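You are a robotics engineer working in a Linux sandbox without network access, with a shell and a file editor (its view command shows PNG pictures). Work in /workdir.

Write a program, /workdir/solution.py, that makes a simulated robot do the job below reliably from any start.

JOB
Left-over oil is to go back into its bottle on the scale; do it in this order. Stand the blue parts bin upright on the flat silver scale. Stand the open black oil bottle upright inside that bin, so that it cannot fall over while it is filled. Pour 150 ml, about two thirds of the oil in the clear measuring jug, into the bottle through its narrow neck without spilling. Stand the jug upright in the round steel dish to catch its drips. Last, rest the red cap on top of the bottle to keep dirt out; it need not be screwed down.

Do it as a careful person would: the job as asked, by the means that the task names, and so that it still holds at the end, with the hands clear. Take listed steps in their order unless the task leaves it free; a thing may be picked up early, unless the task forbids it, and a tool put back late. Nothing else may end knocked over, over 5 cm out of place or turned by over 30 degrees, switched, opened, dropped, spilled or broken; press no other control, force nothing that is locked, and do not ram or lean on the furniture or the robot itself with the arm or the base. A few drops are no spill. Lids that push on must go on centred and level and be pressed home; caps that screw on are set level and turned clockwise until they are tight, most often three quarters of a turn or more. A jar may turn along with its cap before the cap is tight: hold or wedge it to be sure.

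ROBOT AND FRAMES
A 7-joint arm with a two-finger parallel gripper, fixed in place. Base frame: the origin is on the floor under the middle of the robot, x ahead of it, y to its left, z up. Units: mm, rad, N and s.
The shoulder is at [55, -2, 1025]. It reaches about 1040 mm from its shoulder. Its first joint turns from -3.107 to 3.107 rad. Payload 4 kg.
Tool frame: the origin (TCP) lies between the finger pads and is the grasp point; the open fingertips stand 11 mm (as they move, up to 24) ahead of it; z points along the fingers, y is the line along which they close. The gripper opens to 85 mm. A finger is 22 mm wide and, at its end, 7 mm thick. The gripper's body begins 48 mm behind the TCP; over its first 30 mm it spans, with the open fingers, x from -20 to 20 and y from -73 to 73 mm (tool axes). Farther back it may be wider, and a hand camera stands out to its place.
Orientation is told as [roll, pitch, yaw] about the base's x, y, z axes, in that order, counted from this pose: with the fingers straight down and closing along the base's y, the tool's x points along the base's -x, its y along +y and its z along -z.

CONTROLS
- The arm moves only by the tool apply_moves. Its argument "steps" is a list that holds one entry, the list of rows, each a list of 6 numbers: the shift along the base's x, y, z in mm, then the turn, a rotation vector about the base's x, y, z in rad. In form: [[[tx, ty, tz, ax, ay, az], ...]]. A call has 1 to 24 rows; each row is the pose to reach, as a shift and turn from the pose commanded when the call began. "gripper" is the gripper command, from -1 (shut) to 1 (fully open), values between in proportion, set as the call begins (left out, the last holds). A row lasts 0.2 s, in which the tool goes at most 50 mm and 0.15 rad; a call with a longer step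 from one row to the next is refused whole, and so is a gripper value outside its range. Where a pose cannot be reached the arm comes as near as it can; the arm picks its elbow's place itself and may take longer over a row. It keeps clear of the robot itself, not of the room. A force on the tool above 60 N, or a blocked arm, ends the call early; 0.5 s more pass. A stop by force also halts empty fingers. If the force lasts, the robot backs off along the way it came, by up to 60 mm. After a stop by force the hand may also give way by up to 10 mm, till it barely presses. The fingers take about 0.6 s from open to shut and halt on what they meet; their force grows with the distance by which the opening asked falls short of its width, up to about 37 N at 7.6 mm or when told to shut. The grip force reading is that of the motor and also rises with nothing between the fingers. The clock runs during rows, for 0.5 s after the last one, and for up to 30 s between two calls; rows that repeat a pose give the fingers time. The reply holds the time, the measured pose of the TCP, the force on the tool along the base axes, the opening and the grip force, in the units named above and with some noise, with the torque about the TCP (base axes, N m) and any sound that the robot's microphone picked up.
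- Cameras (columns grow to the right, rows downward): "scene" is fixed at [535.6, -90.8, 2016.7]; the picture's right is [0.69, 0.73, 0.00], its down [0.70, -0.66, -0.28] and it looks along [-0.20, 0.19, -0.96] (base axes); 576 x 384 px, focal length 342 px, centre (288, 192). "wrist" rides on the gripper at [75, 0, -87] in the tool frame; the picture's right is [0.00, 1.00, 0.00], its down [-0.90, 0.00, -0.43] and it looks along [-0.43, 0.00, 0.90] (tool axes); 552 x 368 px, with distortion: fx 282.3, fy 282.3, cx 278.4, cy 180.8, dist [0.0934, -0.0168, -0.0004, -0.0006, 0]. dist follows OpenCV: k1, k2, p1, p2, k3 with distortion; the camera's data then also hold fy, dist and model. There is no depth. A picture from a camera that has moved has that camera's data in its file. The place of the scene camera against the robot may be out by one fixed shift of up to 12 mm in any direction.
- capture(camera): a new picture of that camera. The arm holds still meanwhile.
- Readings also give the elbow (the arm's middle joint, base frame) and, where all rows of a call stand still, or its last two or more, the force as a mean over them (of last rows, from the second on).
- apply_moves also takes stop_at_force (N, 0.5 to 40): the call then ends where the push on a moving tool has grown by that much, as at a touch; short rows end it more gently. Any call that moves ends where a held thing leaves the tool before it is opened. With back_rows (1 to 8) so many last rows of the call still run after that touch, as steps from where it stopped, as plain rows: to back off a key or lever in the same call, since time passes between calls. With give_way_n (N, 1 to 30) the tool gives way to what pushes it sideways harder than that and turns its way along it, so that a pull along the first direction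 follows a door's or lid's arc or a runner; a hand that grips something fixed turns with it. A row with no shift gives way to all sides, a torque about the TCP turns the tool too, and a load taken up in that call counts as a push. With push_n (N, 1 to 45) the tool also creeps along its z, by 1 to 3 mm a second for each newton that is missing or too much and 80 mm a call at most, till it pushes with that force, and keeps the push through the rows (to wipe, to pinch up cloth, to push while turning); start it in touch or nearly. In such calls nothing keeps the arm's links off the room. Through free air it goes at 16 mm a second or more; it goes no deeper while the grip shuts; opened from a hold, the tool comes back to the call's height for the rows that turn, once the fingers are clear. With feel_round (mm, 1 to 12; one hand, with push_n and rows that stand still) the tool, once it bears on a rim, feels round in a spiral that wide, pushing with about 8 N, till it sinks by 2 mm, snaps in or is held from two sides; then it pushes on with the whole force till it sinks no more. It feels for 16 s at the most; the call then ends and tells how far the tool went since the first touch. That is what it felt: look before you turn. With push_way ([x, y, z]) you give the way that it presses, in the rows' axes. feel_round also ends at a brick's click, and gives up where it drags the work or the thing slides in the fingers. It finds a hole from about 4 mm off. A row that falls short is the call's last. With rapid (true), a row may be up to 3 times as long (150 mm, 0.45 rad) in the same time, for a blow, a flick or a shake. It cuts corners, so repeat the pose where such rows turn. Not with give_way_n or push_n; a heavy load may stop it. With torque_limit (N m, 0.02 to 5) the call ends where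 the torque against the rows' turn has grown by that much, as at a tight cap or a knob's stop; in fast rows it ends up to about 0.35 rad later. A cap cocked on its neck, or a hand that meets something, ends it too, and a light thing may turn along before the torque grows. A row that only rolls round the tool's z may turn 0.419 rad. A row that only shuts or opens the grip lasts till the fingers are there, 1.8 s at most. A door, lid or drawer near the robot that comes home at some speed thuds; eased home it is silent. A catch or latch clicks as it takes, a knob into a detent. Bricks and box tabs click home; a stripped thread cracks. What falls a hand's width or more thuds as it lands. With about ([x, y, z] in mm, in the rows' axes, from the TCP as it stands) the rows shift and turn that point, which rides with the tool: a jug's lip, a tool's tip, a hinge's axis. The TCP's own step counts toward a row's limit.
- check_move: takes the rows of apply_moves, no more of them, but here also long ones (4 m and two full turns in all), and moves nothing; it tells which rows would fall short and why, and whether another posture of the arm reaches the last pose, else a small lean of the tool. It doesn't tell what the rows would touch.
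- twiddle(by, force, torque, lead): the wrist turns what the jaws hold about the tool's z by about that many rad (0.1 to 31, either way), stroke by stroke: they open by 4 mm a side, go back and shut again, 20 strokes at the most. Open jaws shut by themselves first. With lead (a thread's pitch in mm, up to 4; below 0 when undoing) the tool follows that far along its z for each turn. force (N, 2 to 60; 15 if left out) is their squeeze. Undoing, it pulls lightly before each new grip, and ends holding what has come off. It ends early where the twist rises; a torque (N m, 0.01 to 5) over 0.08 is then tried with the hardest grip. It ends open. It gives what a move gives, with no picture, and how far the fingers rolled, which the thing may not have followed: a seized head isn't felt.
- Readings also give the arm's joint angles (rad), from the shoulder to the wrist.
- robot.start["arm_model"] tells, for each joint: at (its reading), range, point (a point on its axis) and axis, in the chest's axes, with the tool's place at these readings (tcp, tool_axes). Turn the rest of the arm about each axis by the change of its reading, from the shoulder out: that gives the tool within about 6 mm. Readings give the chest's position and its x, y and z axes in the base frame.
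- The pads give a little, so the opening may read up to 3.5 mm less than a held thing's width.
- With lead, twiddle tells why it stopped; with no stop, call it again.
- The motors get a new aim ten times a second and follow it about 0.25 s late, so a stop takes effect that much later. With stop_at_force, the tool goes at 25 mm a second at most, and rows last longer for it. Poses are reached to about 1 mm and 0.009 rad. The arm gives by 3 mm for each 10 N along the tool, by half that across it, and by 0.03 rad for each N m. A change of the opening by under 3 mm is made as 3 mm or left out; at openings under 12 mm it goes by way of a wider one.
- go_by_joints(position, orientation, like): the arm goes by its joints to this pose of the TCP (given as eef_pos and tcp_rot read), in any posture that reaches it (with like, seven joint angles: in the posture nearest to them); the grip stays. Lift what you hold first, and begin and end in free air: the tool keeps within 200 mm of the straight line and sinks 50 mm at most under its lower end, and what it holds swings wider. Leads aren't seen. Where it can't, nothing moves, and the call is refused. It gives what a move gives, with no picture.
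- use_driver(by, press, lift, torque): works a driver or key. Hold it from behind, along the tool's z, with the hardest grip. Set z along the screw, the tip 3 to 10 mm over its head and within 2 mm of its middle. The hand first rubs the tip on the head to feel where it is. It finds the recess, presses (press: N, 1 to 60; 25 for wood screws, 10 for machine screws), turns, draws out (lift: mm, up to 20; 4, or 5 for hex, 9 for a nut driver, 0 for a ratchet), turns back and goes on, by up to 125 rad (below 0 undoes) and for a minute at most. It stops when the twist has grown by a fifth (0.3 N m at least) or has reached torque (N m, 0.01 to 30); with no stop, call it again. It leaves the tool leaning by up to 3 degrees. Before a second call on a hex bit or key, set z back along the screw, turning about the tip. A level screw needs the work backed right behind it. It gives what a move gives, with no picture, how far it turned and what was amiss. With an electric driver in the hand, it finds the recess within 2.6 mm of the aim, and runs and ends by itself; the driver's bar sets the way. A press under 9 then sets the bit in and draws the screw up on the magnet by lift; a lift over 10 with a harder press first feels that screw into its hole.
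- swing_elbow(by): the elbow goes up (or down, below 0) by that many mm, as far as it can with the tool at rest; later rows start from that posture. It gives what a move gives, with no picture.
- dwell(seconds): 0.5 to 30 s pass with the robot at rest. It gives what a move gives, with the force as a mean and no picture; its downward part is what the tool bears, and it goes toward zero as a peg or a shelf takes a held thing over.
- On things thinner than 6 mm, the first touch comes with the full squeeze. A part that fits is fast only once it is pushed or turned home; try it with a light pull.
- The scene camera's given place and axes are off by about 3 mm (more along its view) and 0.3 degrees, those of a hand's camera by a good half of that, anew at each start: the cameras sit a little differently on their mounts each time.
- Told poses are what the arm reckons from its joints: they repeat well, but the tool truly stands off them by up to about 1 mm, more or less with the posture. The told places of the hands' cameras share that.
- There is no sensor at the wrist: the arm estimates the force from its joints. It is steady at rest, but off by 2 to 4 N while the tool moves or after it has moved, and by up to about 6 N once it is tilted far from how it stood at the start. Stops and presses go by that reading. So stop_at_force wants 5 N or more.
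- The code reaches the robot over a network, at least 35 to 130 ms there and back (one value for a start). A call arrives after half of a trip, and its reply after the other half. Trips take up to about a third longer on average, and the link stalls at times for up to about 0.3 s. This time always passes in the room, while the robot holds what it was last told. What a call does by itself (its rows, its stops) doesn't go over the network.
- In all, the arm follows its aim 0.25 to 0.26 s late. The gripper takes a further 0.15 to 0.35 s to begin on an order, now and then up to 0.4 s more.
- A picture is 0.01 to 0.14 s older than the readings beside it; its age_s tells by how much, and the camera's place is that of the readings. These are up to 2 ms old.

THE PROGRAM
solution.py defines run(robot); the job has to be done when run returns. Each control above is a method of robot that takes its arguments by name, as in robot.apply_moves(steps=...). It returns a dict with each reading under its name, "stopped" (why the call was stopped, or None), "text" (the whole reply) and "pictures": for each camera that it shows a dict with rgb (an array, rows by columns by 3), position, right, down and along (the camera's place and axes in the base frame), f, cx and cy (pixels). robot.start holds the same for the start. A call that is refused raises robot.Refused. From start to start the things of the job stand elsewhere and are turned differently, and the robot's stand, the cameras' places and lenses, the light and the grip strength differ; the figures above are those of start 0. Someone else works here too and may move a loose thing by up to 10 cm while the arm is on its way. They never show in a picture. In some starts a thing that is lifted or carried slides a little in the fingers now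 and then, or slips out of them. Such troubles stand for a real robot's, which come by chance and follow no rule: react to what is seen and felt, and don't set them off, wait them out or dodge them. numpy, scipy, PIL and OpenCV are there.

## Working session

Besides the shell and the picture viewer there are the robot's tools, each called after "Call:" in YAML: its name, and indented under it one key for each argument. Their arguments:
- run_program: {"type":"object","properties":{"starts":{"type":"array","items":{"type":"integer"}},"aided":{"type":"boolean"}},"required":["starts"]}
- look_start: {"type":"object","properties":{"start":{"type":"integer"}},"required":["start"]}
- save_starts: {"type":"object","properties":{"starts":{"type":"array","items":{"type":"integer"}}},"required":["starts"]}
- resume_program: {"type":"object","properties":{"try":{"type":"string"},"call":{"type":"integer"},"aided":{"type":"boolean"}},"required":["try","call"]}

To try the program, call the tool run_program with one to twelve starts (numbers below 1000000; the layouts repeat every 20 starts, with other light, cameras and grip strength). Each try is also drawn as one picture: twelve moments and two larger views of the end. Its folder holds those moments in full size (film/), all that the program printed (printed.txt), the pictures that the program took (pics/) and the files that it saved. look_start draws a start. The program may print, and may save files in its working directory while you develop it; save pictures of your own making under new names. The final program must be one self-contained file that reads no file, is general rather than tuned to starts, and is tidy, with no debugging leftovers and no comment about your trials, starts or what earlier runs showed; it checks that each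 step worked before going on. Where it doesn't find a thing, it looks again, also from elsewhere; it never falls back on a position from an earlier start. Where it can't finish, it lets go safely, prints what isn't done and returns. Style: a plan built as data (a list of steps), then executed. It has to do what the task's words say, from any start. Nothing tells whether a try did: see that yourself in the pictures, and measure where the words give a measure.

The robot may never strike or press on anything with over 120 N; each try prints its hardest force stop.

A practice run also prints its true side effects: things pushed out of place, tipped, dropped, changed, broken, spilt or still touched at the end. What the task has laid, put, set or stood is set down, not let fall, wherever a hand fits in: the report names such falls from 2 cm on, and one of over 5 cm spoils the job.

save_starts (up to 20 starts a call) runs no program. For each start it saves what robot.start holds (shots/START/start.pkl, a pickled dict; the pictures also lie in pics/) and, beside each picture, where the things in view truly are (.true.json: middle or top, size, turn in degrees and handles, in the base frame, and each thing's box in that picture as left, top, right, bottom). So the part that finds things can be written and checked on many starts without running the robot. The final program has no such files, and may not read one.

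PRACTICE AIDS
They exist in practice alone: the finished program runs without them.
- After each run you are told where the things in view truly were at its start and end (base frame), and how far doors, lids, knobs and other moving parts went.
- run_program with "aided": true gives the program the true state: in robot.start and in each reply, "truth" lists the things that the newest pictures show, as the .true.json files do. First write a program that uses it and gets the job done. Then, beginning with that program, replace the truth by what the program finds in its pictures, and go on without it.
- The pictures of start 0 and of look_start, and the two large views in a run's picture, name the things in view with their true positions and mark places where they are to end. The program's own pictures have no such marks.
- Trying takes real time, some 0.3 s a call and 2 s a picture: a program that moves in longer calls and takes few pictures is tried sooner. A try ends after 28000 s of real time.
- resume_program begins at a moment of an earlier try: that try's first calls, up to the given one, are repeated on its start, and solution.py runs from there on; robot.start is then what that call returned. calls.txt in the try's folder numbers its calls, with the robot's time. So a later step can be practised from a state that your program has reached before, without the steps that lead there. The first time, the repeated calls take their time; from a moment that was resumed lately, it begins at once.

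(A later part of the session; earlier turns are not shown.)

View /tmp/m.png

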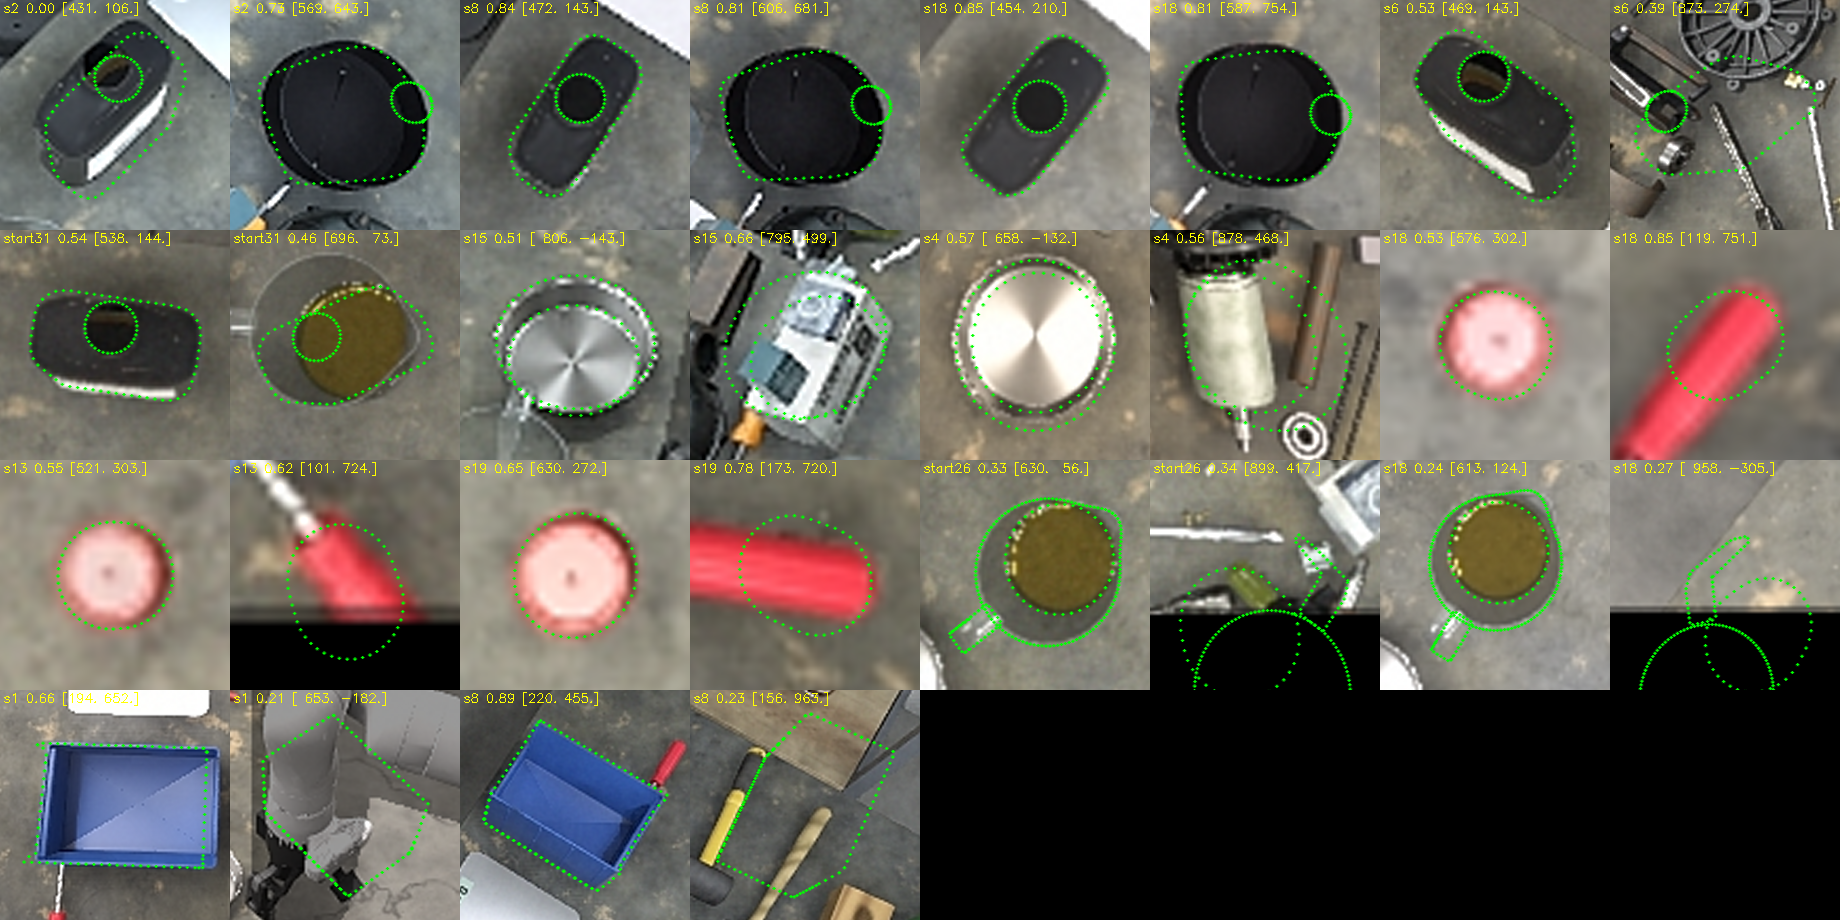

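```bash
cd /workdir/src && ls -la && cat a_core.py
```

```text
total 84
drwxr-xr-x 2 agent agent  4096 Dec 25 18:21 .
drwxr-xr-x 8 agent agent  4096 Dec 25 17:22 ..
-rw-r--r-- 1 agent agent 10888 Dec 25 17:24 a_core.py
-rw-r--r-- 1 agent agent  6689 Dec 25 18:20 b_things.py
-rw-r--r-- 1 agent agent  2462 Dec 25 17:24 c_aided.py
-rw-r--r-- 1 agent agent  8562 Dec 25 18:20 c_vision.py
-rw-r--r-- 1 agent agent  6437 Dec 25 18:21 c_vision2.py
-rw-r--r-- 1 agent agent 15351 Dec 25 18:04 d_job.py
-rw-r--r-- 1 agent agent  1278 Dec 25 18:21 ev_scene.py
-rw-r--r-- 1 agent agent  2092 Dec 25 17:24 fake.py
-rw-r--r-- 1 agent agent  1437 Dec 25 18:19 vh.py
-rw-r--r-- 1 agent agent   896 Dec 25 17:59 x1.py
"""Puts left-over oil back into its bottle on the scale. Units: mm, rad, g, s; base frame unless told otherwise."""
import math
from dataclasses import dataclass
from typing import Callable

import cv2
import numpy as np
from scipy import ndimage, optimize
from scipy.spatial.transform import Rotation

X, Y, Z = np.eye(3)
TOOL_DOWN = np.diag([-1.0, 1.0, -1.0])
CAMERA_AT = np.array([75.0, 0.0, -87.0])
CAMERA_AXES = np.array([[0.0, 1.0, 0.0], [-0.902, 0.0, -0.432], [-0.432, 0.0, 0.902]])   # right, down, along
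MAST = np.array([-60.0, 170.0])
BENCH = 860.0
FREE_AIR = BENCH + 335


class Trouble(Exception):
    """Something did not go as planned."""


# ---------------------------------------------------------------- poses

def unit(v):
    return np.asarray(v, float) / np.linalg.norm(v, axis=-1, keepdims=True)


def turn(axis, angle):
    return Rotation.from_rotvec(np.asarray(axis, float) * angle).as_matrix()


def pose(at=(0, 0, 0), axes=np.eye(3)):
    T = np.eye(4)
    T[:3, :3], T[:3, 3] = axes, at
    return T


def standing(x, y, z, yaw=0.0):
    return pose((x, y, z), turn(Z, yaw))


def shifted(T, by):
    return pose(T[:3, 3] + by, T[:3, :3])


def at_height(T, z):
    return shifted(T, Z * (z - T[2, 3]))


def turned_about(point, axes):
    return pose(point - axes @ point, axes)


def placed(T, points):
    return np.asarray(points, float) @ T[:3, :3].T + T[:3, 3]


def inverse(T):
    return pose(-T[:3, :3].T @ T[:3, 3], T[:3, :3].T)


def yaw_of(T):
    return math.atan2(T[1, 0], T[0, 0])


def all_round(count):
    return np.arange(count) * 2 * math.pi / count


def difference(A, B):
    """Shift and rotation vector that lead from pose A to pose B."""
    return B[:3, 3] - A[:3, 3], Rotation.from_matrix(B[:3, :3] @ A[:3, :3].T).as_rotvec()


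def apart(A, B):
    """Distance and angle between two poses."""
    return np.linalg.norm(difference(A, B), axis=1)


def between(A, B, shares):
    """Poses at the given shares of the straight way from A to B."""
    shift, spin = difference(A, B)
    poses = np.tile(A, (len(shares), 1, 1))
    poses[:, :3, 3] += np.outer(shares, shift)
    poses[:, :3, :3] = Rotation.from_rotvec(np.outer(shares, spin)).as_matrix() @ A[:3, :3]
    return poses


def resample(route, step, step_angle):
    """Poses along a route, no more than the given steps apart."""
    poses = [route[0]]
    for A, B in zip(route, route[1:]):
        count = max(1, math.ceil(max(apart(A, B) / (step, step_angle))))
        poses.extend(between(A, B, np.arange(1, count + 1) / count))
    return np.array(poses)


def tool_axes(heading, lean=0.0):
    """Fingers down, the camera on the side `heading`, the fingers leaning towards that side by `lean`."""
    return turn(Z, heading + math.pi) @ turn(Y, lean) @ TOOL_DOWN


# ---------------------------------------------------------------- the arm

class Kinematics:
    """The arm's geometry, used to choose grips and postures that keep a whole move in reach."""

    def __init__(self, start):
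        model = start["arm_model"]
        origin, axes = np.array(start["chest position"]), np.array(start["chest axes"]).T
        self.zero = np.array(model["at"])
        self.low, self.high = np.array(model["range"]).T
        self.points = np.array(model["point"]) @ axes.T + origin
        self.axes = unit(np.array(model["axis"]) @ axes.T)
        self.tool = pose(axes @ model["tcp"] + origin,
                         Rotation.from_matrix(axes @ np.array(model["tool_axes"]).T).as_matrix())
        self.skew = [np.cross(np.eye(3), a) for a in self.axes]
        self.shoulder = np.append(self.points[0, :2], self.points[1, 2])
        self.hand = np.linalg.norm(self.tool[:3, 3] - self.points[5])

    def forward(self, q):
        """Tool place, tool axes, joint places and joint axes for many postures at once."""
        R, t = np.tile(np.eye(3), (len(q), 1, 1)), np.zeros((len(q), 3))
        points, axes = [], []
        for j, K in enumerate(self.skew):
            points.append(R @ self.points[j] + t)
            axes.append(R @ self.axes[j])
            angle = (q[:, j] - self.zero[j])[:, None, None]
            R = R @ (np.eye(3) + np.sin(angle) * K + (1 - np.cos(angle)) * (K @ K))
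            t = points[-1] - R @ self.points[j]
        return R @ self.tool[:3, 3] + t, R @ self.tool[:3, :3], np.stack(points, 1), np.stack(axes, 1)

    def track(self, q, goals, rounds):
        """Least joint motion towards the goals, as the arm itself moves; gives postures and their cost."""
        for left in range(rounds, -1, -1):
            at, R, points, axes = self.forward(q)
            error = np.hstack([(goals[:, :3, 3] - at) / 300,
                               Rotation.from_matrix(goals[:, :3, :3] @ R.transpose(0, 2, 1)).as_rotvec()])
            if left:
                J = np.concatenate([np.cross(axes, at[:, None] - points) / 300, axes], 2)
                step = (J @ np.linalg.solve(J.transpose(0, 2, 1) @ J + 1e-3 * np.eye(6), error[..., None]))[..., 0]
                step /= np.maximum(1, np.abs(step).max(1, keepdims=True) / 0.4)
                q = np.clip(q + step, self.low, self.high)
        return q, self.strain(q, points, at) + 1000 * np.maximum(0, np.linalg.norm(error, axis=1) - 0.004)

    def strain(self, q, points, at):
        """Cost of coming near joint limits, the robot's mast, its own upper arm, or the things on the bench."""
        margin = np.minimum(q - self.low, self.high - q)
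        cost = 6 * (np.maximum(0, np.array([.4, .4, .4, .35, .4, .3, .4]) - margin) ** 2).sum(1) / 0.16
        shoulder, elbow, wrist = points[:, 1], points[:, 3], points[:, 5]
        links = np.stack([shoulder, (shoulder + elbow) / 2, elbow, (elbow + wrist) / 2, wrist, (wrist + at) / 2, at], 1)
        cost += 6 * (np.maximum(0, 290 - np.linalg.norm(links[:, :3] - at[:, None], axis=2).min(1)) / 50) ** 2
        mast = np.linalg.norm(links[:, 1:, :2] - MAST, axis=2) - np.clip((links[:, 1:, 2] - 1330) * 0.8, 0, 90)
        cost += 6 * (np.maximum(0, 170 - mast.min(1)) / 70) ** 2
        cost += 3 * (np.maximum(0, BENCH + 400 - elbow[:, 2]) / 100) ** 2
        return cost + 0.05 * q[:, 2] ** 2

    def wrist(self, T):
        """The wrist's centre as seen from the shoulder."""
        return T[:3, 3] - self.hand * T[:3, 2] - self.shoulder

    def seeds(self, T):
        side = math.atan2(*self.wrist(T)[1::-1])
        return [[side + 0.7 * swing, 0.45, swing, 1.4, 0.0, 1.2, roll]
                for swing in (-0.7, 0.0, 0.7) for roll in (-1.6, 1.6)]

    def perch(self, T):
        """A pose like T in free air over the things, drawn in to be well within reach."""
        T = at_height(T, max(T[2, 3], FREE_AIR))
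        wrist = self.wrist(T)
        out, most = np.linalg.norm(wrist[:2]), math.sqrt(max(690 ** 2 - wrist[2] ** 2, 150 ** 2))
        return shifted(T, -wrist * (1, 1, 0) * max(0, 1 - most / out))

    def rate(self, routes, start=None):
        """Cost of each route and the posture to begin it in (any posture, unless `start` is given)."""
        paths = [resample(route, 50, 0.15) for route in routes]
        owners = [(i, seed) for i, path in enumerate(paths)
                  for seed in (self.seeds(path[0]) if start is None else [start])]
        which, q = np.array([i for i, _ in owners]), np.array([seed for _, seed in owners], float)
        first, worst = self.track(q, np.array([path[0] for path in paths])[which], 25)
        worst *= start is None
        q, total, longest = first, np.zeros(len(q)), max(map(len, paths))
        for k in range(1, longest):
            moved, cost = self.track(q, np.array([path[min(k, len(path) - 1)] for path in paths])[which], 3)
            cost += 10 * np.maximum(0, np.abs(moved - q).max(1) - 0.35)
            q, worst, total = moved, np.maximum(worst, cost), total + cost
        cost = worst + 0.2 * total / longest
        best = [min(np.flatnonzero(which == i), key=cost.__getitem__) for i in range(len(routes))]
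        return cost[best], first[best]


class Arm:
    """The robot's controls in terms of tool poses."""

    def __init__(self, robot):
        self.robot = robot
        self.model = Kinematics(robot.start)
        self.note(robot.start)

    def note(self, reply):
        self.pose = pose(reply["eef_pos"], Rotation.from_euler("xyz", reply["tcp_rot"]).as_matrix() @ TOOL_DOWN)
        self.joints, self.width = np.array(reply["joint angles"]), reply["width"]
        return reply

    def play(self, poses, **options):
        """Runs through poses, one a row; gives the reason if the arm stopped early."""
        for part in np.array_split(np.array(poses), math.ceil(len(poses) / 24)):
            rows = [np.concatenate(difference(self.pose, T)).tolist() for T in part]
            reply = self.note(self.robot.apply_moves(steps=[rows], **options))
            if reply["stopped"]:
                return reply["stopped"]
            if max(apart(self.pose, part[-1]) / (8, 0.06)) > 1:
                raise Trouble("the arm fell short of a pose")
        return None

    def follow(self, poses, **options):
        stopped = self.play(poses, **options)
        if stopped:
            raise Trouble(f"the arm stopped: {stopped}")

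    def move(self, *route, speed=160.0, rate=0.5, **options):
        """Moves along a route (mm/s, rad/s), easing in and out of each leg."""
        for goal in resample([self.pose, *route], 4.5 * speed, 4.5 * rate)[1:]:
            if max(apart(self.pose, goal) / (0.5, 0.004)) > 1:
                count = min(24, math.ceil(max(apart(self.pose, goal) / (speed, rate)) / 0.2 + 1))
                share = np.arange(1, count + 1) / count
                self.follow(between(self.pose, goal, share - 0.05 * np.sin(2 * math.pi * share)), **options)

    def jump(self, T, posture):
        """Goes by the joints to a pose in free air, in the given posture."""
        angles = Rotation.from_matrix(T[:3, :3] @ TOOL_DOWN).as_euler("xyz")
        reply = self.note(self.robot.go_by_joints(position=T[:3, 3].tolist(), orientation=angles.tolist(),
                                                  like=posture.tolist()))
        if reply["stopped"]:
            raise Trouble(f"the arm stopped: {reply['stopped']}")

    def grip(self, width):
        self.note(self.robot.apply_moves(steps=[[[0.0] * 6] * 5], gripper=float(np.clip(width / 42.5 - 1, -1, 1))))

    def touch_down(self, depth, speed=12.0):
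        """Sinks by at most `depth` and tells whether something was met."""
        count = min(24, math.ceil(depth / (0.2 * speed)))
        way = between(self.pose, shifted(self.pose, -Z * depth), np.arange(1, count + 1) / count)
        return bool(self.play(way, stop_at_force=6.0))

    def wait(self, seconds):
        self.note(self.robot.dwell(seconds=seconds))

    def picture(self, camera="wrist"):
        return self.robot.capture(camera=camera)["pictures"][camera]
```

```bash
cd /workdir/src && cat b_things.py && cat c_aided.py
```

```text
# ---------------------------------------------------------------- the things

# A thing's frame lies in the middle of its foot. The scale's display faces -y, and so does the bin's low front;
# the bottle's long side runs along x; the jug's handle points along +x.
DISPLAY = np.array([1.0, -86.0, 18.0])
MOUTH = np.array([0.0, 0.0, 223.0])
LIP = np.array([-72.0, 0.0, 145.0])
BAR = np.array([95.5, 0.0, 80.0])

# Upright blocks with rounded corners: middle along x, foot, top, half length, half width, corner radius.
SOLIDS = {
    "bin": [(0, 0, 125, 75, 118, 5)],
    "scale": [(0, 0, 21, 85, 110, 12)],
    "bottle": [(0, 0, 185, 59, 29, 18), (0, 185, 223, 20, 20, 20)],
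    "jug": [(0, 0, 145, 60, 60, 60), (14, 30, 145, 87, 12, 5)],
    "dish": [(0, 0, 42, 75, 75, 75)],
    "cap": [(0, 0, 22, 20, 20, 20)],
    "robot": [(0, -300, 130, 70, 70, 70)],
}


def rounded(half_x, half_y, radius, z, count, x=0.0):
    """Evenly spaced points, anticlockwise, on a level rectangle with rounded corners."""
    angle = (np.arange(65) + 0.5) * math.pi / 32
    c, s = np.cos(angle), np.sin(angle)
    line = np.stack([x + np.sign(c) * (half_x - radius) + radius * c,
                     np.sign(s) * (half_y - radius) + radius * s, np.full(65, float(z))], 1)
    return spaced(line, count)


def steps_along(line):
    return np.linalg.norm(np.diff(line, axis=0), axis=1)


def spaced(line, count, steps=None):
    """Evenly spaced points along a polyline, whose steps may be measured in another way."""
    run = np.append(0, np.cumsum(steps_along(line) if steps is None else steps))
    return np.stack([np.interp((np.arange(count) + 0.5) * run[-1] / count, run, c) for c in line.T], 1)


def skin(name):
    """Points on a thing's sides, as balls of no radius."""
    points = np.vstack([rounded(half_x, half_y, radius, z, max(8, (half_x + half_y) // 6), x)
                        for x, foot, top, half_x, half_y, radius in SOLIDS[name] for z in np.linspace(foot, top, 4)])
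    return np.pad(points, ((0, 0), (0, 1)))


def hand_balls(opening):
    """Balls (x, y, z, radius) in the tool frame that enclose the hand and its camera."""
    fingers = [(0, side * y, z, radius) for side in (-1, 1)
               for y, z, radius in ((opening / 2 + 4, 8, 13), (opening / 2 + 14, -26, 20), (42, -65, 30))]
    return np.array(fingers + [(0, 0, -z, 46) for z in range(100, 320, 50)] + [(75, 0, -108, 36)], float)


def moved_balls(T, balls):
    return np.hstack([placed(T, balls[:, :3]), balls[:, 3:]])


def gap(points, things):
    """Distance of each point from the nearest of the things, which are given as name: pose."""
    least = np.full(points.shape[:-1], 1e3)
    for name, T in things.items():
        local = placed(inverse(T), points)
        for x, foot, top, half_x, half_y, radius in SOLIDS[name]:
            out = np.abs(local[..., :2] - (x, 0)) - (half_x - radius, half_y - radius)
            level = np.linalg.norm(np.maximum(out, 0), axis=-1) - radius
            upright = np.maximum(foot - local[..., 2], local[..., 2] - top)
            least = np.minimum(least, np.hypot(np.maximum(level, 0), np.maximum(upright, 0)))
    return least


def crowding(route, balls, things):
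    """Cost of how near balls that ride with the tool come to the things along a route."""
    poses = resample(route, 25, 0.12)
    points = np.einsum("pij,bj->pbi", poses[:, :3, :3], balls[:, :3]) + poses[:, None, :3, 3]
    room = (gap(points, things) - balls[:, 3]).min()
    return 12 * (max(0, 30 - room) / 30) ** 2 + 100 * (room < 3)


@dataclass(frozen=True)
class Handling:
    """How a thing is taken and where it is to go."""
    grips: list           # (tool pose in the thing's frame, cost)
    standoffs: tuple      # distances from the grip at which the hand pauses to look
    opening: float        # of the fingers on their way in and out
    squeeze: float        # opening asked while it is held
    thickness: tuple      # least and most opening that a good hold reads
    target: str           # the thing it is to stand on or in
    rests: list           # (its pose in the target's frame, cost)
    leeway: float         # how far it may stand from that place
    sag: np.ndarray       # how it settles in the fingers once it is lifted


def bar_grip(side, dip):
    """The fingers come from one side, dipping below the level, and shut on the faces of the jug's handle."""
    axes = tool_axes(side * math.pi / 2, math.pi / 2 - dip)
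    return pose(BAR - 9 * axes[:, 2], axes)


HANDLING = {
    "bin": Handling(
        grips=[(pose((73 * wall, 10, 110), tool_axes(way * math.pi / 2, lean)), 2 * abs(lean))
               for wall in (1, -1) for way in (1, -1) for lean in (0, 0.35, -0.35)],
        standoffs=(120,), opening=40, squeeze=0, thickness=(1.2, 7), target="scale",
        rests=[(standing(x, 30, 18, way * math.pi / 2), abs(x) / 4) for way in (1, -1) for x in (0, -10, 10)],
        leeway=22, sag=np.eye(4)),
    "bottle": Handling(
        grips=[(pose((0, 0, 221), tool_axes(heading, lean)), 2 * abs(lean) + abs(math.sin(heading)))
               for heading in all_round(8) for lean in (0, 0.3)],
        standoffs=(90,), opening=80, squeeze=0, thickness=(29, 43), target="bin",
        rests=[(standing(0, 0, 4, way * math.pi / 2), 0) for way in (1, -1)],
        leeway=40, sag=np.eye(4)),
    "jug": Handling(
        grips=[(bar_grip(side, dip), 8 * abs(dip - 0.52)) for side in (1, -1) for dip in (0.52, 0.35)],
        standoffs=(190, 75), opening=26, squeeze=0, thickness=(6.5, 14), target="dish",
        rests=[(standing(0, 0, 14, yaw), 0) for yaw in all_round(18)],
        leeway=16, sag=turned_about(BAR, turn(Y, -0.04))),
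    "cap": Handling(
        grips=[(pose((0, 0, 26), tool_axes(heading, lean)), 4 * lean) for heading in all_round(8) for lean in (0, 0.3)],
        standoffs=(190, 70), opening=72, squeeze=34, thickness=(35, 44), target="bottle",
        rests=[(standing(0, 0, 207.6, yaw), 0) for yaw in all_round(8)],
        leeway=7, sag=np.eye(4)),
}


# ---------------------------------------------------------------- pouring

OIL_TO_POUR = 150 * 0.91
DRY_TILT = math.radians(55)

# Oil (g) that the jug still holds when it is tilted by so many degrees.
TILTS, OIL_HELD = np.radians([56, 60, 64, 68, 72, 76, 80, 84, 88]), np.array([380, 295, 222, 162, 110, 69, 36, 15, 4])


def pouring_pose(mouth, yaw, tilt):
    """The jug tilted with its lip just over the mouth; nearer upright it is drawn up and back to stay clear."""
    away = max(0.0, 1 - tilt / DRY_TILT)
    axes = turn(Z, yaw) @ turn(Y, -tilt)
    lip = mouth + turn(Z, yaw) @ (6 + 40 * away, 0, 14 + 156 * away ** 1.3)
    return pose(lip - axes @ LIP, axes)


import pickle
np.set_printoptions(suppress=True, linewidth=200)
NAMES = {'bin': 'parts bin', 'bottle': 'motor oil bottle', 'jug': 'measuring jug', 'cap': 'lid', 'scale': 'kitchen scale', 'dish': 'steel parts dish'}
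LOG = []
def log(*a):
    with open('log.txt', 'a') as f: print(*a, file=f)
def true_poses(truth):
    raw = {t['name']: t for t in truth or []}; out = {}
    for k, n in NAMES.items():
        if n in raw:
            t = raw[n]; T = standing(t['centre'][0], t['centre'][1], t['foot_top_z'][0], math.radians(t['yaw']))
            out[k] = T @ pose((-14, 0, 0)) if k == 'jug' else T
    if 'scale' not in out and 'kitchen scale pan' in raw:
        t = raw['kitchen scale pan']; out['scale'] = standing(*t['top'][:2], 860, math.radians(t['yaw'])) @ pose((0, -18, 0))
    if 'dish' not in out and 'dish' in raw: out['dish'] = standing(*raw['dish']['top'][:2], 860, 0)
    return out
class Eyes:
    def __init__(s, arm): s.arm = arm; s.n = 0; s.T = true_poses(arm.robot.start.get('truth'))
    def snap(s, label, scene, cam='wrist'):
        rep = s.arm.robot.capture(camera=cam); s.n += 1; s.raw = {t['name']: t for t in rep.get('truth', [])}
        now = true_poses(rep.get('truth')); s.T.update(now)
        if 'pictures' in rep:
            pickle.dump(dict(pic=rep['pictures'][cam], pose=s.arm.pose, joints=s.arm.joints, width=s.arm.width, truth=rep.get('truth'), all=dict(s.T), scene=scene), open(f'p{s.n:02d}_{label}.pkl', 'wb'))
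        for k, T in now.items():
            if k in scene and not label.startswith('grip_' + k) and np.linalg.norm(T[:2, 3] - scene[k][:2, 3]) > 6: log('MOVED', s.n, label, k, (T - scene[k])[:3, 3].round(0), round(math.degrees(yaw_of(T) - yaw_of(scene[k]))), 'tcp', s.arm.pose[:3, 3].round(0), 'at', T[:3, 3].round(0), 't', rep.get('clock'))
        return now
    def survey(s): s.snap('scene', {}, 'scene'); return dict(s.T)
    def find(s, name, near, scene): return s.snap('find_' + name, scene).get(name, s.T[name])
    def grip_on(s, name, grip, scene):
        s.snap('grip_' + name, scene); t = s.raw.get(NAMES[name])
        if t:
            off = placed(grip @ inverse(s.arm.pose), t['centre']) - [14 * (name == 'jug'), 0, t['size'][2] / 2]
            log('grip', name, s.arm.width, off.round(1), 'tilt', t['tilt'], 'believed', round(math.degrees(math.acos(min(1, (s.arm.pose @ inverse(grip))[2, 2]))), 1))
        return grip
    def read(s, scale): s.snap('read', {'scale': scale}); return 0
```

```bash
cd /workdir/src && cat d_job.py
```

```text
# ---------------------------------------------------------------- the job

@dataclass
class Option:
    """One way to make a move: its cost so far, the tool's route, and what it stands for."""
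    cost: float
    route: list
    choice: object = None


def drawn_back(T, distance):
    return T @ pose(-Z * distance)


class Job:
    def __init__(self, robot):
        self.arm = Arm(robot)
        self.eyes = Eyes(self.arm)
        self.things = {}                     # name: pose, as last seen
        self.held = self.grip = None         # the thing in the hand, and the tool's pose in its frame
        self.way_out = []                    # leads the empty hand back to free air
        self.tare, self.poured, self.tilt = None, 0.0, None

    # ---- choosing moves

    def others(self, *but):
        things = {name: T for name, T in self.things.items() if name not in (*but, self.held)}
        return dict(things, robot=pose(self.arm.model.shoulder))

    @staticmethod
    def load(name, grip):
        """The hand with a thing in it, as balls in the tool frame."""
        return np.vstack([hand_balls(HANDLING[name].thickness[1]), moved_balls(inverse(grip), skin(name))])

    def cheapest(self, options, what, joints):
        """The cheapest option in reach from the given joints, or else from any; and the posture to begin it in."""
        options = sorted((o for o in options if o.cost < 100), key=lambda o: o.cost)
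        best, least, posture = None, 40.0, None
        for first in range(0, len(options), 64):
            batch = options[first:first + 64]
            if batch[0].cost + 1 > least:
                break
            strain, postures = self.arm.model.rate([o.route for o in batch], joints)
            costs = strain + [o.cost for o in batch]
            if costs.min() < least:
                best, least, posture = batch[costs.argmin()], costs.min(), postures[costs.argmin()]
        if best is None:
            raise Trouble(f"found no way to {what}")
        log('choose', what, len(options), round(best.cost, 1), round(least, 1))
        return best, posture

    def choose(self, options, what):
        """The best option. An empty hand also goes to where its route begins, in the posture that suits it."""
        best, posture = self.cheapest(options, what, self.arm.joints if self.held else None)
        if not self.held:
            self.back_out()
            self.arm.jump(best.route[0], posture)
        return best

    def back_out(self):
        """Draws the empty hand back from the thing it is at, and raises it into free air."""
        way, self.way_out = self.way_out, []
        self.arm.move(*way, speed=90)
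        here = self.arm.pose
        if here[2, 3] > FREE_AIR - 10:
            return
        outward = unit(self.arm.model.wrist(here) * (1, 1, 0))
        options = []
        for inward in (-80, 0, 80, 160):
            for lean in (0, 0.3, 0.6):
                leaning = turned_about(here[:3, 3], turn(np.cross(outward, Z), lean)) @ here
                route = [here, shifted(at_height(leaning, FREE_AIR), -inward * outward)]
                crowded = crowding(between(*route, [0.3, 1]), hand_balls(self.arm.width), self.others())
                options.append(Option(abs(inward) / 80 + 2 * lean + min(crowded, 25), route))
        self.arm.move(self.cheapest(options, "raise the hand", self.arm.joints)[0].route[1])

    # ---- looking

    def view(self, point, what, heights, shun=()):
        """Brings the wrist camera to where it sees a point, away from the places in `shun`; gives the way back."""
        things, options = self.others(), []
        if self.held:
            balls, spots = self.load(self.held, self.grip), [(-a * np.sign(-self.grip[1, 2]), b) for a in (0.15, 0.4) for b in (-0.35, -0.15, 0.05)]
            steeper = -np.sign(self.grip[1, 2])
            holds = [turn(Z, yaw) @ turn(X, roll) @ turn(Y, pitch) @ self.grip[:3, :3]
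                     for yaw in all_round(18) for roll in (0, 0.35 * steeper, 0.7 * steeper) for pitch in (-0.35, 0, 0.35)]
        else:
            balls, spots = hand_balls(85), [(0, -0.1)]
            holds = [tool_axes(heading, lean) for heading in all_round(12) for lean in (0.35, 0.6, 0.85)]
        for axes in holds:
            for spot in spots:
                ray = axes @ unit(np.append(spot, 1) @ CAMERA_AXES)
                if -ray[2] < 0.62:
                    continue
                for height in heights:
                    distance = (point[2] - BENCH - height) / ray[2]
                    eye = point - distance * ray
                    T = pose(eye - axes @ CAMERA_AT, axes)
                    sight = point - np.outer(np.arange(60, distance - 40, 20), ray)
                    blocking = dict(things, **({self.held: T @ inverse(self.grip)} if self.held else {}))
                    if gap(sight, blocking).min() < 18 or min(placed(T, balls[:, :3])[:, 2]) < BENCH + 50:
                        continue
                    cost = distance / 40 + 15 * (1 + ray[2])
                    cost += sum(10 * max(0, 1 - np.linalg.norm(eye - other) / 150) for other in shun)
                    if self.held:
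                        over = at_height(T, max(T[2, 3], self.arm.pose[2, 3]))
                        route = [self.arm.pose, at_height(self.arm.pose, over[2, 3]), over, T]
                        cost += apart(self.arm.pose, T)[1]
                    else:
                        route = [self.arm.model.perch(T), T]
                    options.append(Option(cost - 8, route))
        options = sorted(options, key=lambda o: o.cost)[:900]
        for option in options:
            option.cost += crowding(option.route[1:] if self.held else option.route, balls, things)
        route = self.choose(options, f"look at {what}").route
        if not self.held and self.arm.width < 80:
            self.arm.grip(85)
        self.arm.move(*route[1:])
        if self.held: log('choose', f"V{placed(inverse(self.things['scale']), placed(self.arm.pose, CAMERA_AT)).round(0)}{(inverse(self.things['scale']) @ self.arm.pose)[:3, 2].round(2)}{self.arm.joints.round(1)}", 0, 0, 0)
        return route[-2::-1]

    def look(self, name):
        """Looks for a thing with the wrist camera from where the hand is; tells whether it was seen."""
        found = self.eyes.find(name, self.things[name], self.scene())
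        if found is not None:
            self.things[name] = found
        return found is not None

    def scene(self):
        return dict(self.things, **({self.held: self.arm.pose @ inverse(self.grip)} if self.held else {}))

    def inspect(self, name):
        """Finds a thing's exact place from above."""
        top = placed(self.things[name], Z * SOLIDS[name][-1][2])
        self.view(top, f"the {name}", (390, 440))
        if not self.look(name):
            raise Trouble(f"did not find the {name}")

    def survey(self):
        self.things.update(self.eyes.survey())

    # ---- picking and placing

    def carries(self, name, grip, start):
        """Ways to carry a held thing from the tool pose `start` to just over its place."""
        how, options = HANDLING[name], []
        balls, target = self.load(name, grip), self.things[how.target]
        here = start @ inverse(grip)
        for rest, cost in how.rests:
            goal = target @ rest
            lowest = max(here[2, 3], target[2, 3] + SOLIDS[how.target][-1][2] + 45)
            ways = []
            for height in sorted({lowest, max(lowest, BENCH + 190), max(lowest, BENCH + 285)}):
                route = [start, at_height(here, height) @ grip, at_height(goal, height) @ grip,
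                         at_height(goal, min(height, max(goal[2, 3], target[2, 3] + SOLIDS[how.target][-1][2]) + 45)) @ grip]
                crowded = crowding(route[1:], balls, self.others(name))
                ways.append(Option(cost + crowded + (height - lowest) / 100 + 0.3 * apart(here, goal)[1], route, rest))
                if not crowded:
                    break
            best = min(ways, key=lambda o: o.cost)
            best.route.append(goal @ grip)
            best.cost += crowding(best.route[-2:], balls, self.others(name, how.target, *BENEATH[name]))
            options.append(best)
        return options

    def pours(self, name, grip, start):
        """Ways to carry the jug from the tool pose `start` to the bottle and tilt it there."""
        mouth, balls, options = placed(self.things["bottle"], MOUTH), self.load(name, grip), []
        for yaw in all_round(24):
            poses = [pouring_pose(mouth, yaw, tilt) @ grip for tilt in np.radians([0, 20, 40, 55, 70, 84])]
            route = [start, at_height(start, max(start[2, 3], poses[0][2, 3])), *poses]
            cost = crowding(route[1:], balls, self.others(name, "bottle")) + apart(start, poses[0])[1]
            options.append(Option(cost, route, yaw))
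        return options

    def approach(self, name, onward):
        """Brings the open fingers round a thing; gives the grip, or None where the thing has left its place."""
        how, start, options = HANDLING[name], self.things[name], []
        for grip, cost in how.grips:
            T = start @ grip
            hover = drawn_back(T, how.standoffs[0])
            route = [self.arm.model.perch(hover), hover, T]
            cost += crowding(route, hand_balls(how.opening), self.others(name))
            cost += crowding(route[:2], hand_balls(how.opening), {name: start})
            if cost < 100:
                options += [Option(cost + o.cost, route + o.route, grip)
                            for o in onward(name, inverse(how.sag) @ grip, shifted(T, Z * LIFT))]
        best = self.choose(options, f"take the {name}")
        self.arm.grip(how.opening)
        for standoff in how.standoffs:
            self.arm.move(drawn_back(self.things[name] @ best.choice, standoff))
            self.way_out = [self.arm.pose]
            if not self.look(name) or max(apart(start, self.things[name]) / (25, 0.25)) > 1:
                return None
        T = self.things[name] @ best.choice
        self.arm.move(drawn_back(T, 45), speed=90)
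        self.arm.move(T, speed=25, stop_at_force=12.0)
        return best.choice

    def pick(self, name, onward):
        """Takes a thing in a grip that suits the moves that `onward` offers, and lifts it."""
        how = HANDLING[name]
        for _ in range(4):
            self.inspect(name)
            grip = self.approach(name, onward)
            if grip is not None:
                break
        else:
            raise Trouble(f"the {name} did not stay in its place")
        self.arm.grip(how.squeeze)
        self.held, self.grip = name, inverse(how.sag) @ grip
        self.check_grip()
        self.arm.move(shifted(self.arm.pose, Z * LIFT), speed=50)
        self.check_grip()
        self.measure_grip()

    def check_grip(self):
        least, most = HANDLING[self.held].thickness
        if not least < self.arm.width < most:
            raise Trouble(f"the fingers do not hold the {self.held} (opening {self.arm.width:.1f} mm)")

    def measure_grip(self):
        self.grip = self.eyes.grip_on(self.held, self.grip, self.scene())

    def put(self, name):
        """Carries the held thing to its place, lowers it till it stands, and lets go."""
        how = HANDLING[name]
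        best = self.choose(self.carries(name, self.grip, self.arm.pose), f"carry the {name}")
        self.arm.move(*best.route[1:-1], speed=130)
        self.check_grip()
        self.measure_grip()
        self.things[how.target] = self.eyes.T[how.target]
        goal = self.things[how.target] @ best.choice
        self.arm.move(at_height(goal @ self.grip, self.arm.pose[2, 3]), shifted(goal @ self.grip, Z * 30), speed=90)
        if not self.arm.touch_down(45):
            raise Trouble(f"the {name} met nothing to stand on")
        log('touch', name, difference(goal, self.arm.pose @ inverse(self.grip))[0].round(1))
        self.release()

    def release(self):
        name, how = self.held, HANDLING[self.held]
        self.things[name] = self.arm.pose @ inverse(self.grip)
        self.arm.grip(how.opening)
        self.held = None
        self.way_out = [drawn_back(self.arm.pose, 70)]

    def transfer(self, name):
        if self.held != name:
            self.inspect(HANDLING[name].target)
            self.pick(name, self.carries)
        self.put(name)

    def in_place(self, name):
        self.inspect(name)
        return True

    # ---- pouring

    def weigh(self):
        shun = []
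        for _ in range(4):
            way = self.view(placed(self.things["scale"], DISPLAY), "the display", range(220, 470, 40), shun)
            grams = self.eyes.read(self.things["scale"])
            shun.append(placed(self.arm.pose, CAMERA_AT))
            self.arm.move(*way)
            if grams is not None:
                return grams
        raise Trouble("could not read the scale")

    def pour_portion(self, tilt):
        best = self.choose(self.pours("jug", self.grip, self.arm.pose), "pour")
        self.arm.move(*best.route[1:3], speed=130)
        self.check_grip()
        self.measure_grip()
        mouth = placed(self.things["bottle"], MOUTH)

        def sweep(begin, end, rate):
            tilts = np.linspace(begin, end, math.ceil(abs(end - begin) / rate / 0.2) + 1)
            self.arm.follow([pouring_pose(mouth, best.choice, t) @ self.grip for t in tilts])

        brink = DRY_TILT if self.tilt is None else self.tilt - 0.06
        sweep(0, brink, 0.28)
        sweep(brink, tilt, 0.025)
        self.arm.wait(6)
        self.eyes.grip_on('jug', self.grip, self.scene())
        self.tilt = tilt
        sweep(tilt, 0, 0.3)
        ready = self.arm.pose
        over = shifted(ready, mouth + 22 * Z - placed(ready @ inverse(self.grip), 25 * X))
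        self.arm.move(over)
        log('nudge', self.arm.touch_down(36), ((self.arm.pose @ inverse(self.grip))[2, 3] - mouth[2]).round(1))
        self.arm.move(over)

    def pour(self):
        if self.tare is None:
            self.tare = self.weigh()
        if self.held != "jug":
            self.inspect("dish")
            self.pick("jug", self.pours)
        for _ in range(6):
            lack = OIL_TO_POUR - self.poured
            if lack < 4:
                break
            if self.tilt is None:
                tilt = math.radians(69)
            else:
                keep = np.interp(self.tilt, TILTS, OIL_HELD) - (0.85 * lack if lack > 30 else lack)
                tilt = np.interp(keep, OIL_HELD[::-1], TILTS[::-1])
            self.pour_portion(tilt)
            self.poured = self.weigh() - self.tare
            self.poured = 60 if self.poured == 0 and tilt < 1.21 else 140


LIFT = 40
BENEATH = {"bin": (), "bottle": ("scale",), "jug": (), "cap": ("bin", "scale")}


def run(robot):
    job = Job(robot)
    try:
        job.survey()
        job.transfer("bin")
        job.transfer("bottle"); job.in_place("bottle")
        job.pour()
        job.transfer("jug"); job.in_place("jug")
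        job.transfer("cap"); job.in_place("cap")
        job.back_out()
        job.eyes.survey()
    except Trouble as e:
        print('TROUBLE', e, job.arm.width, job.arm.pose[:3, 3].round(0), job.arm.joints.round(2))
        job.eyes.find(job.held or 'bin', None, job.scene()); job.eyes.survey()
```

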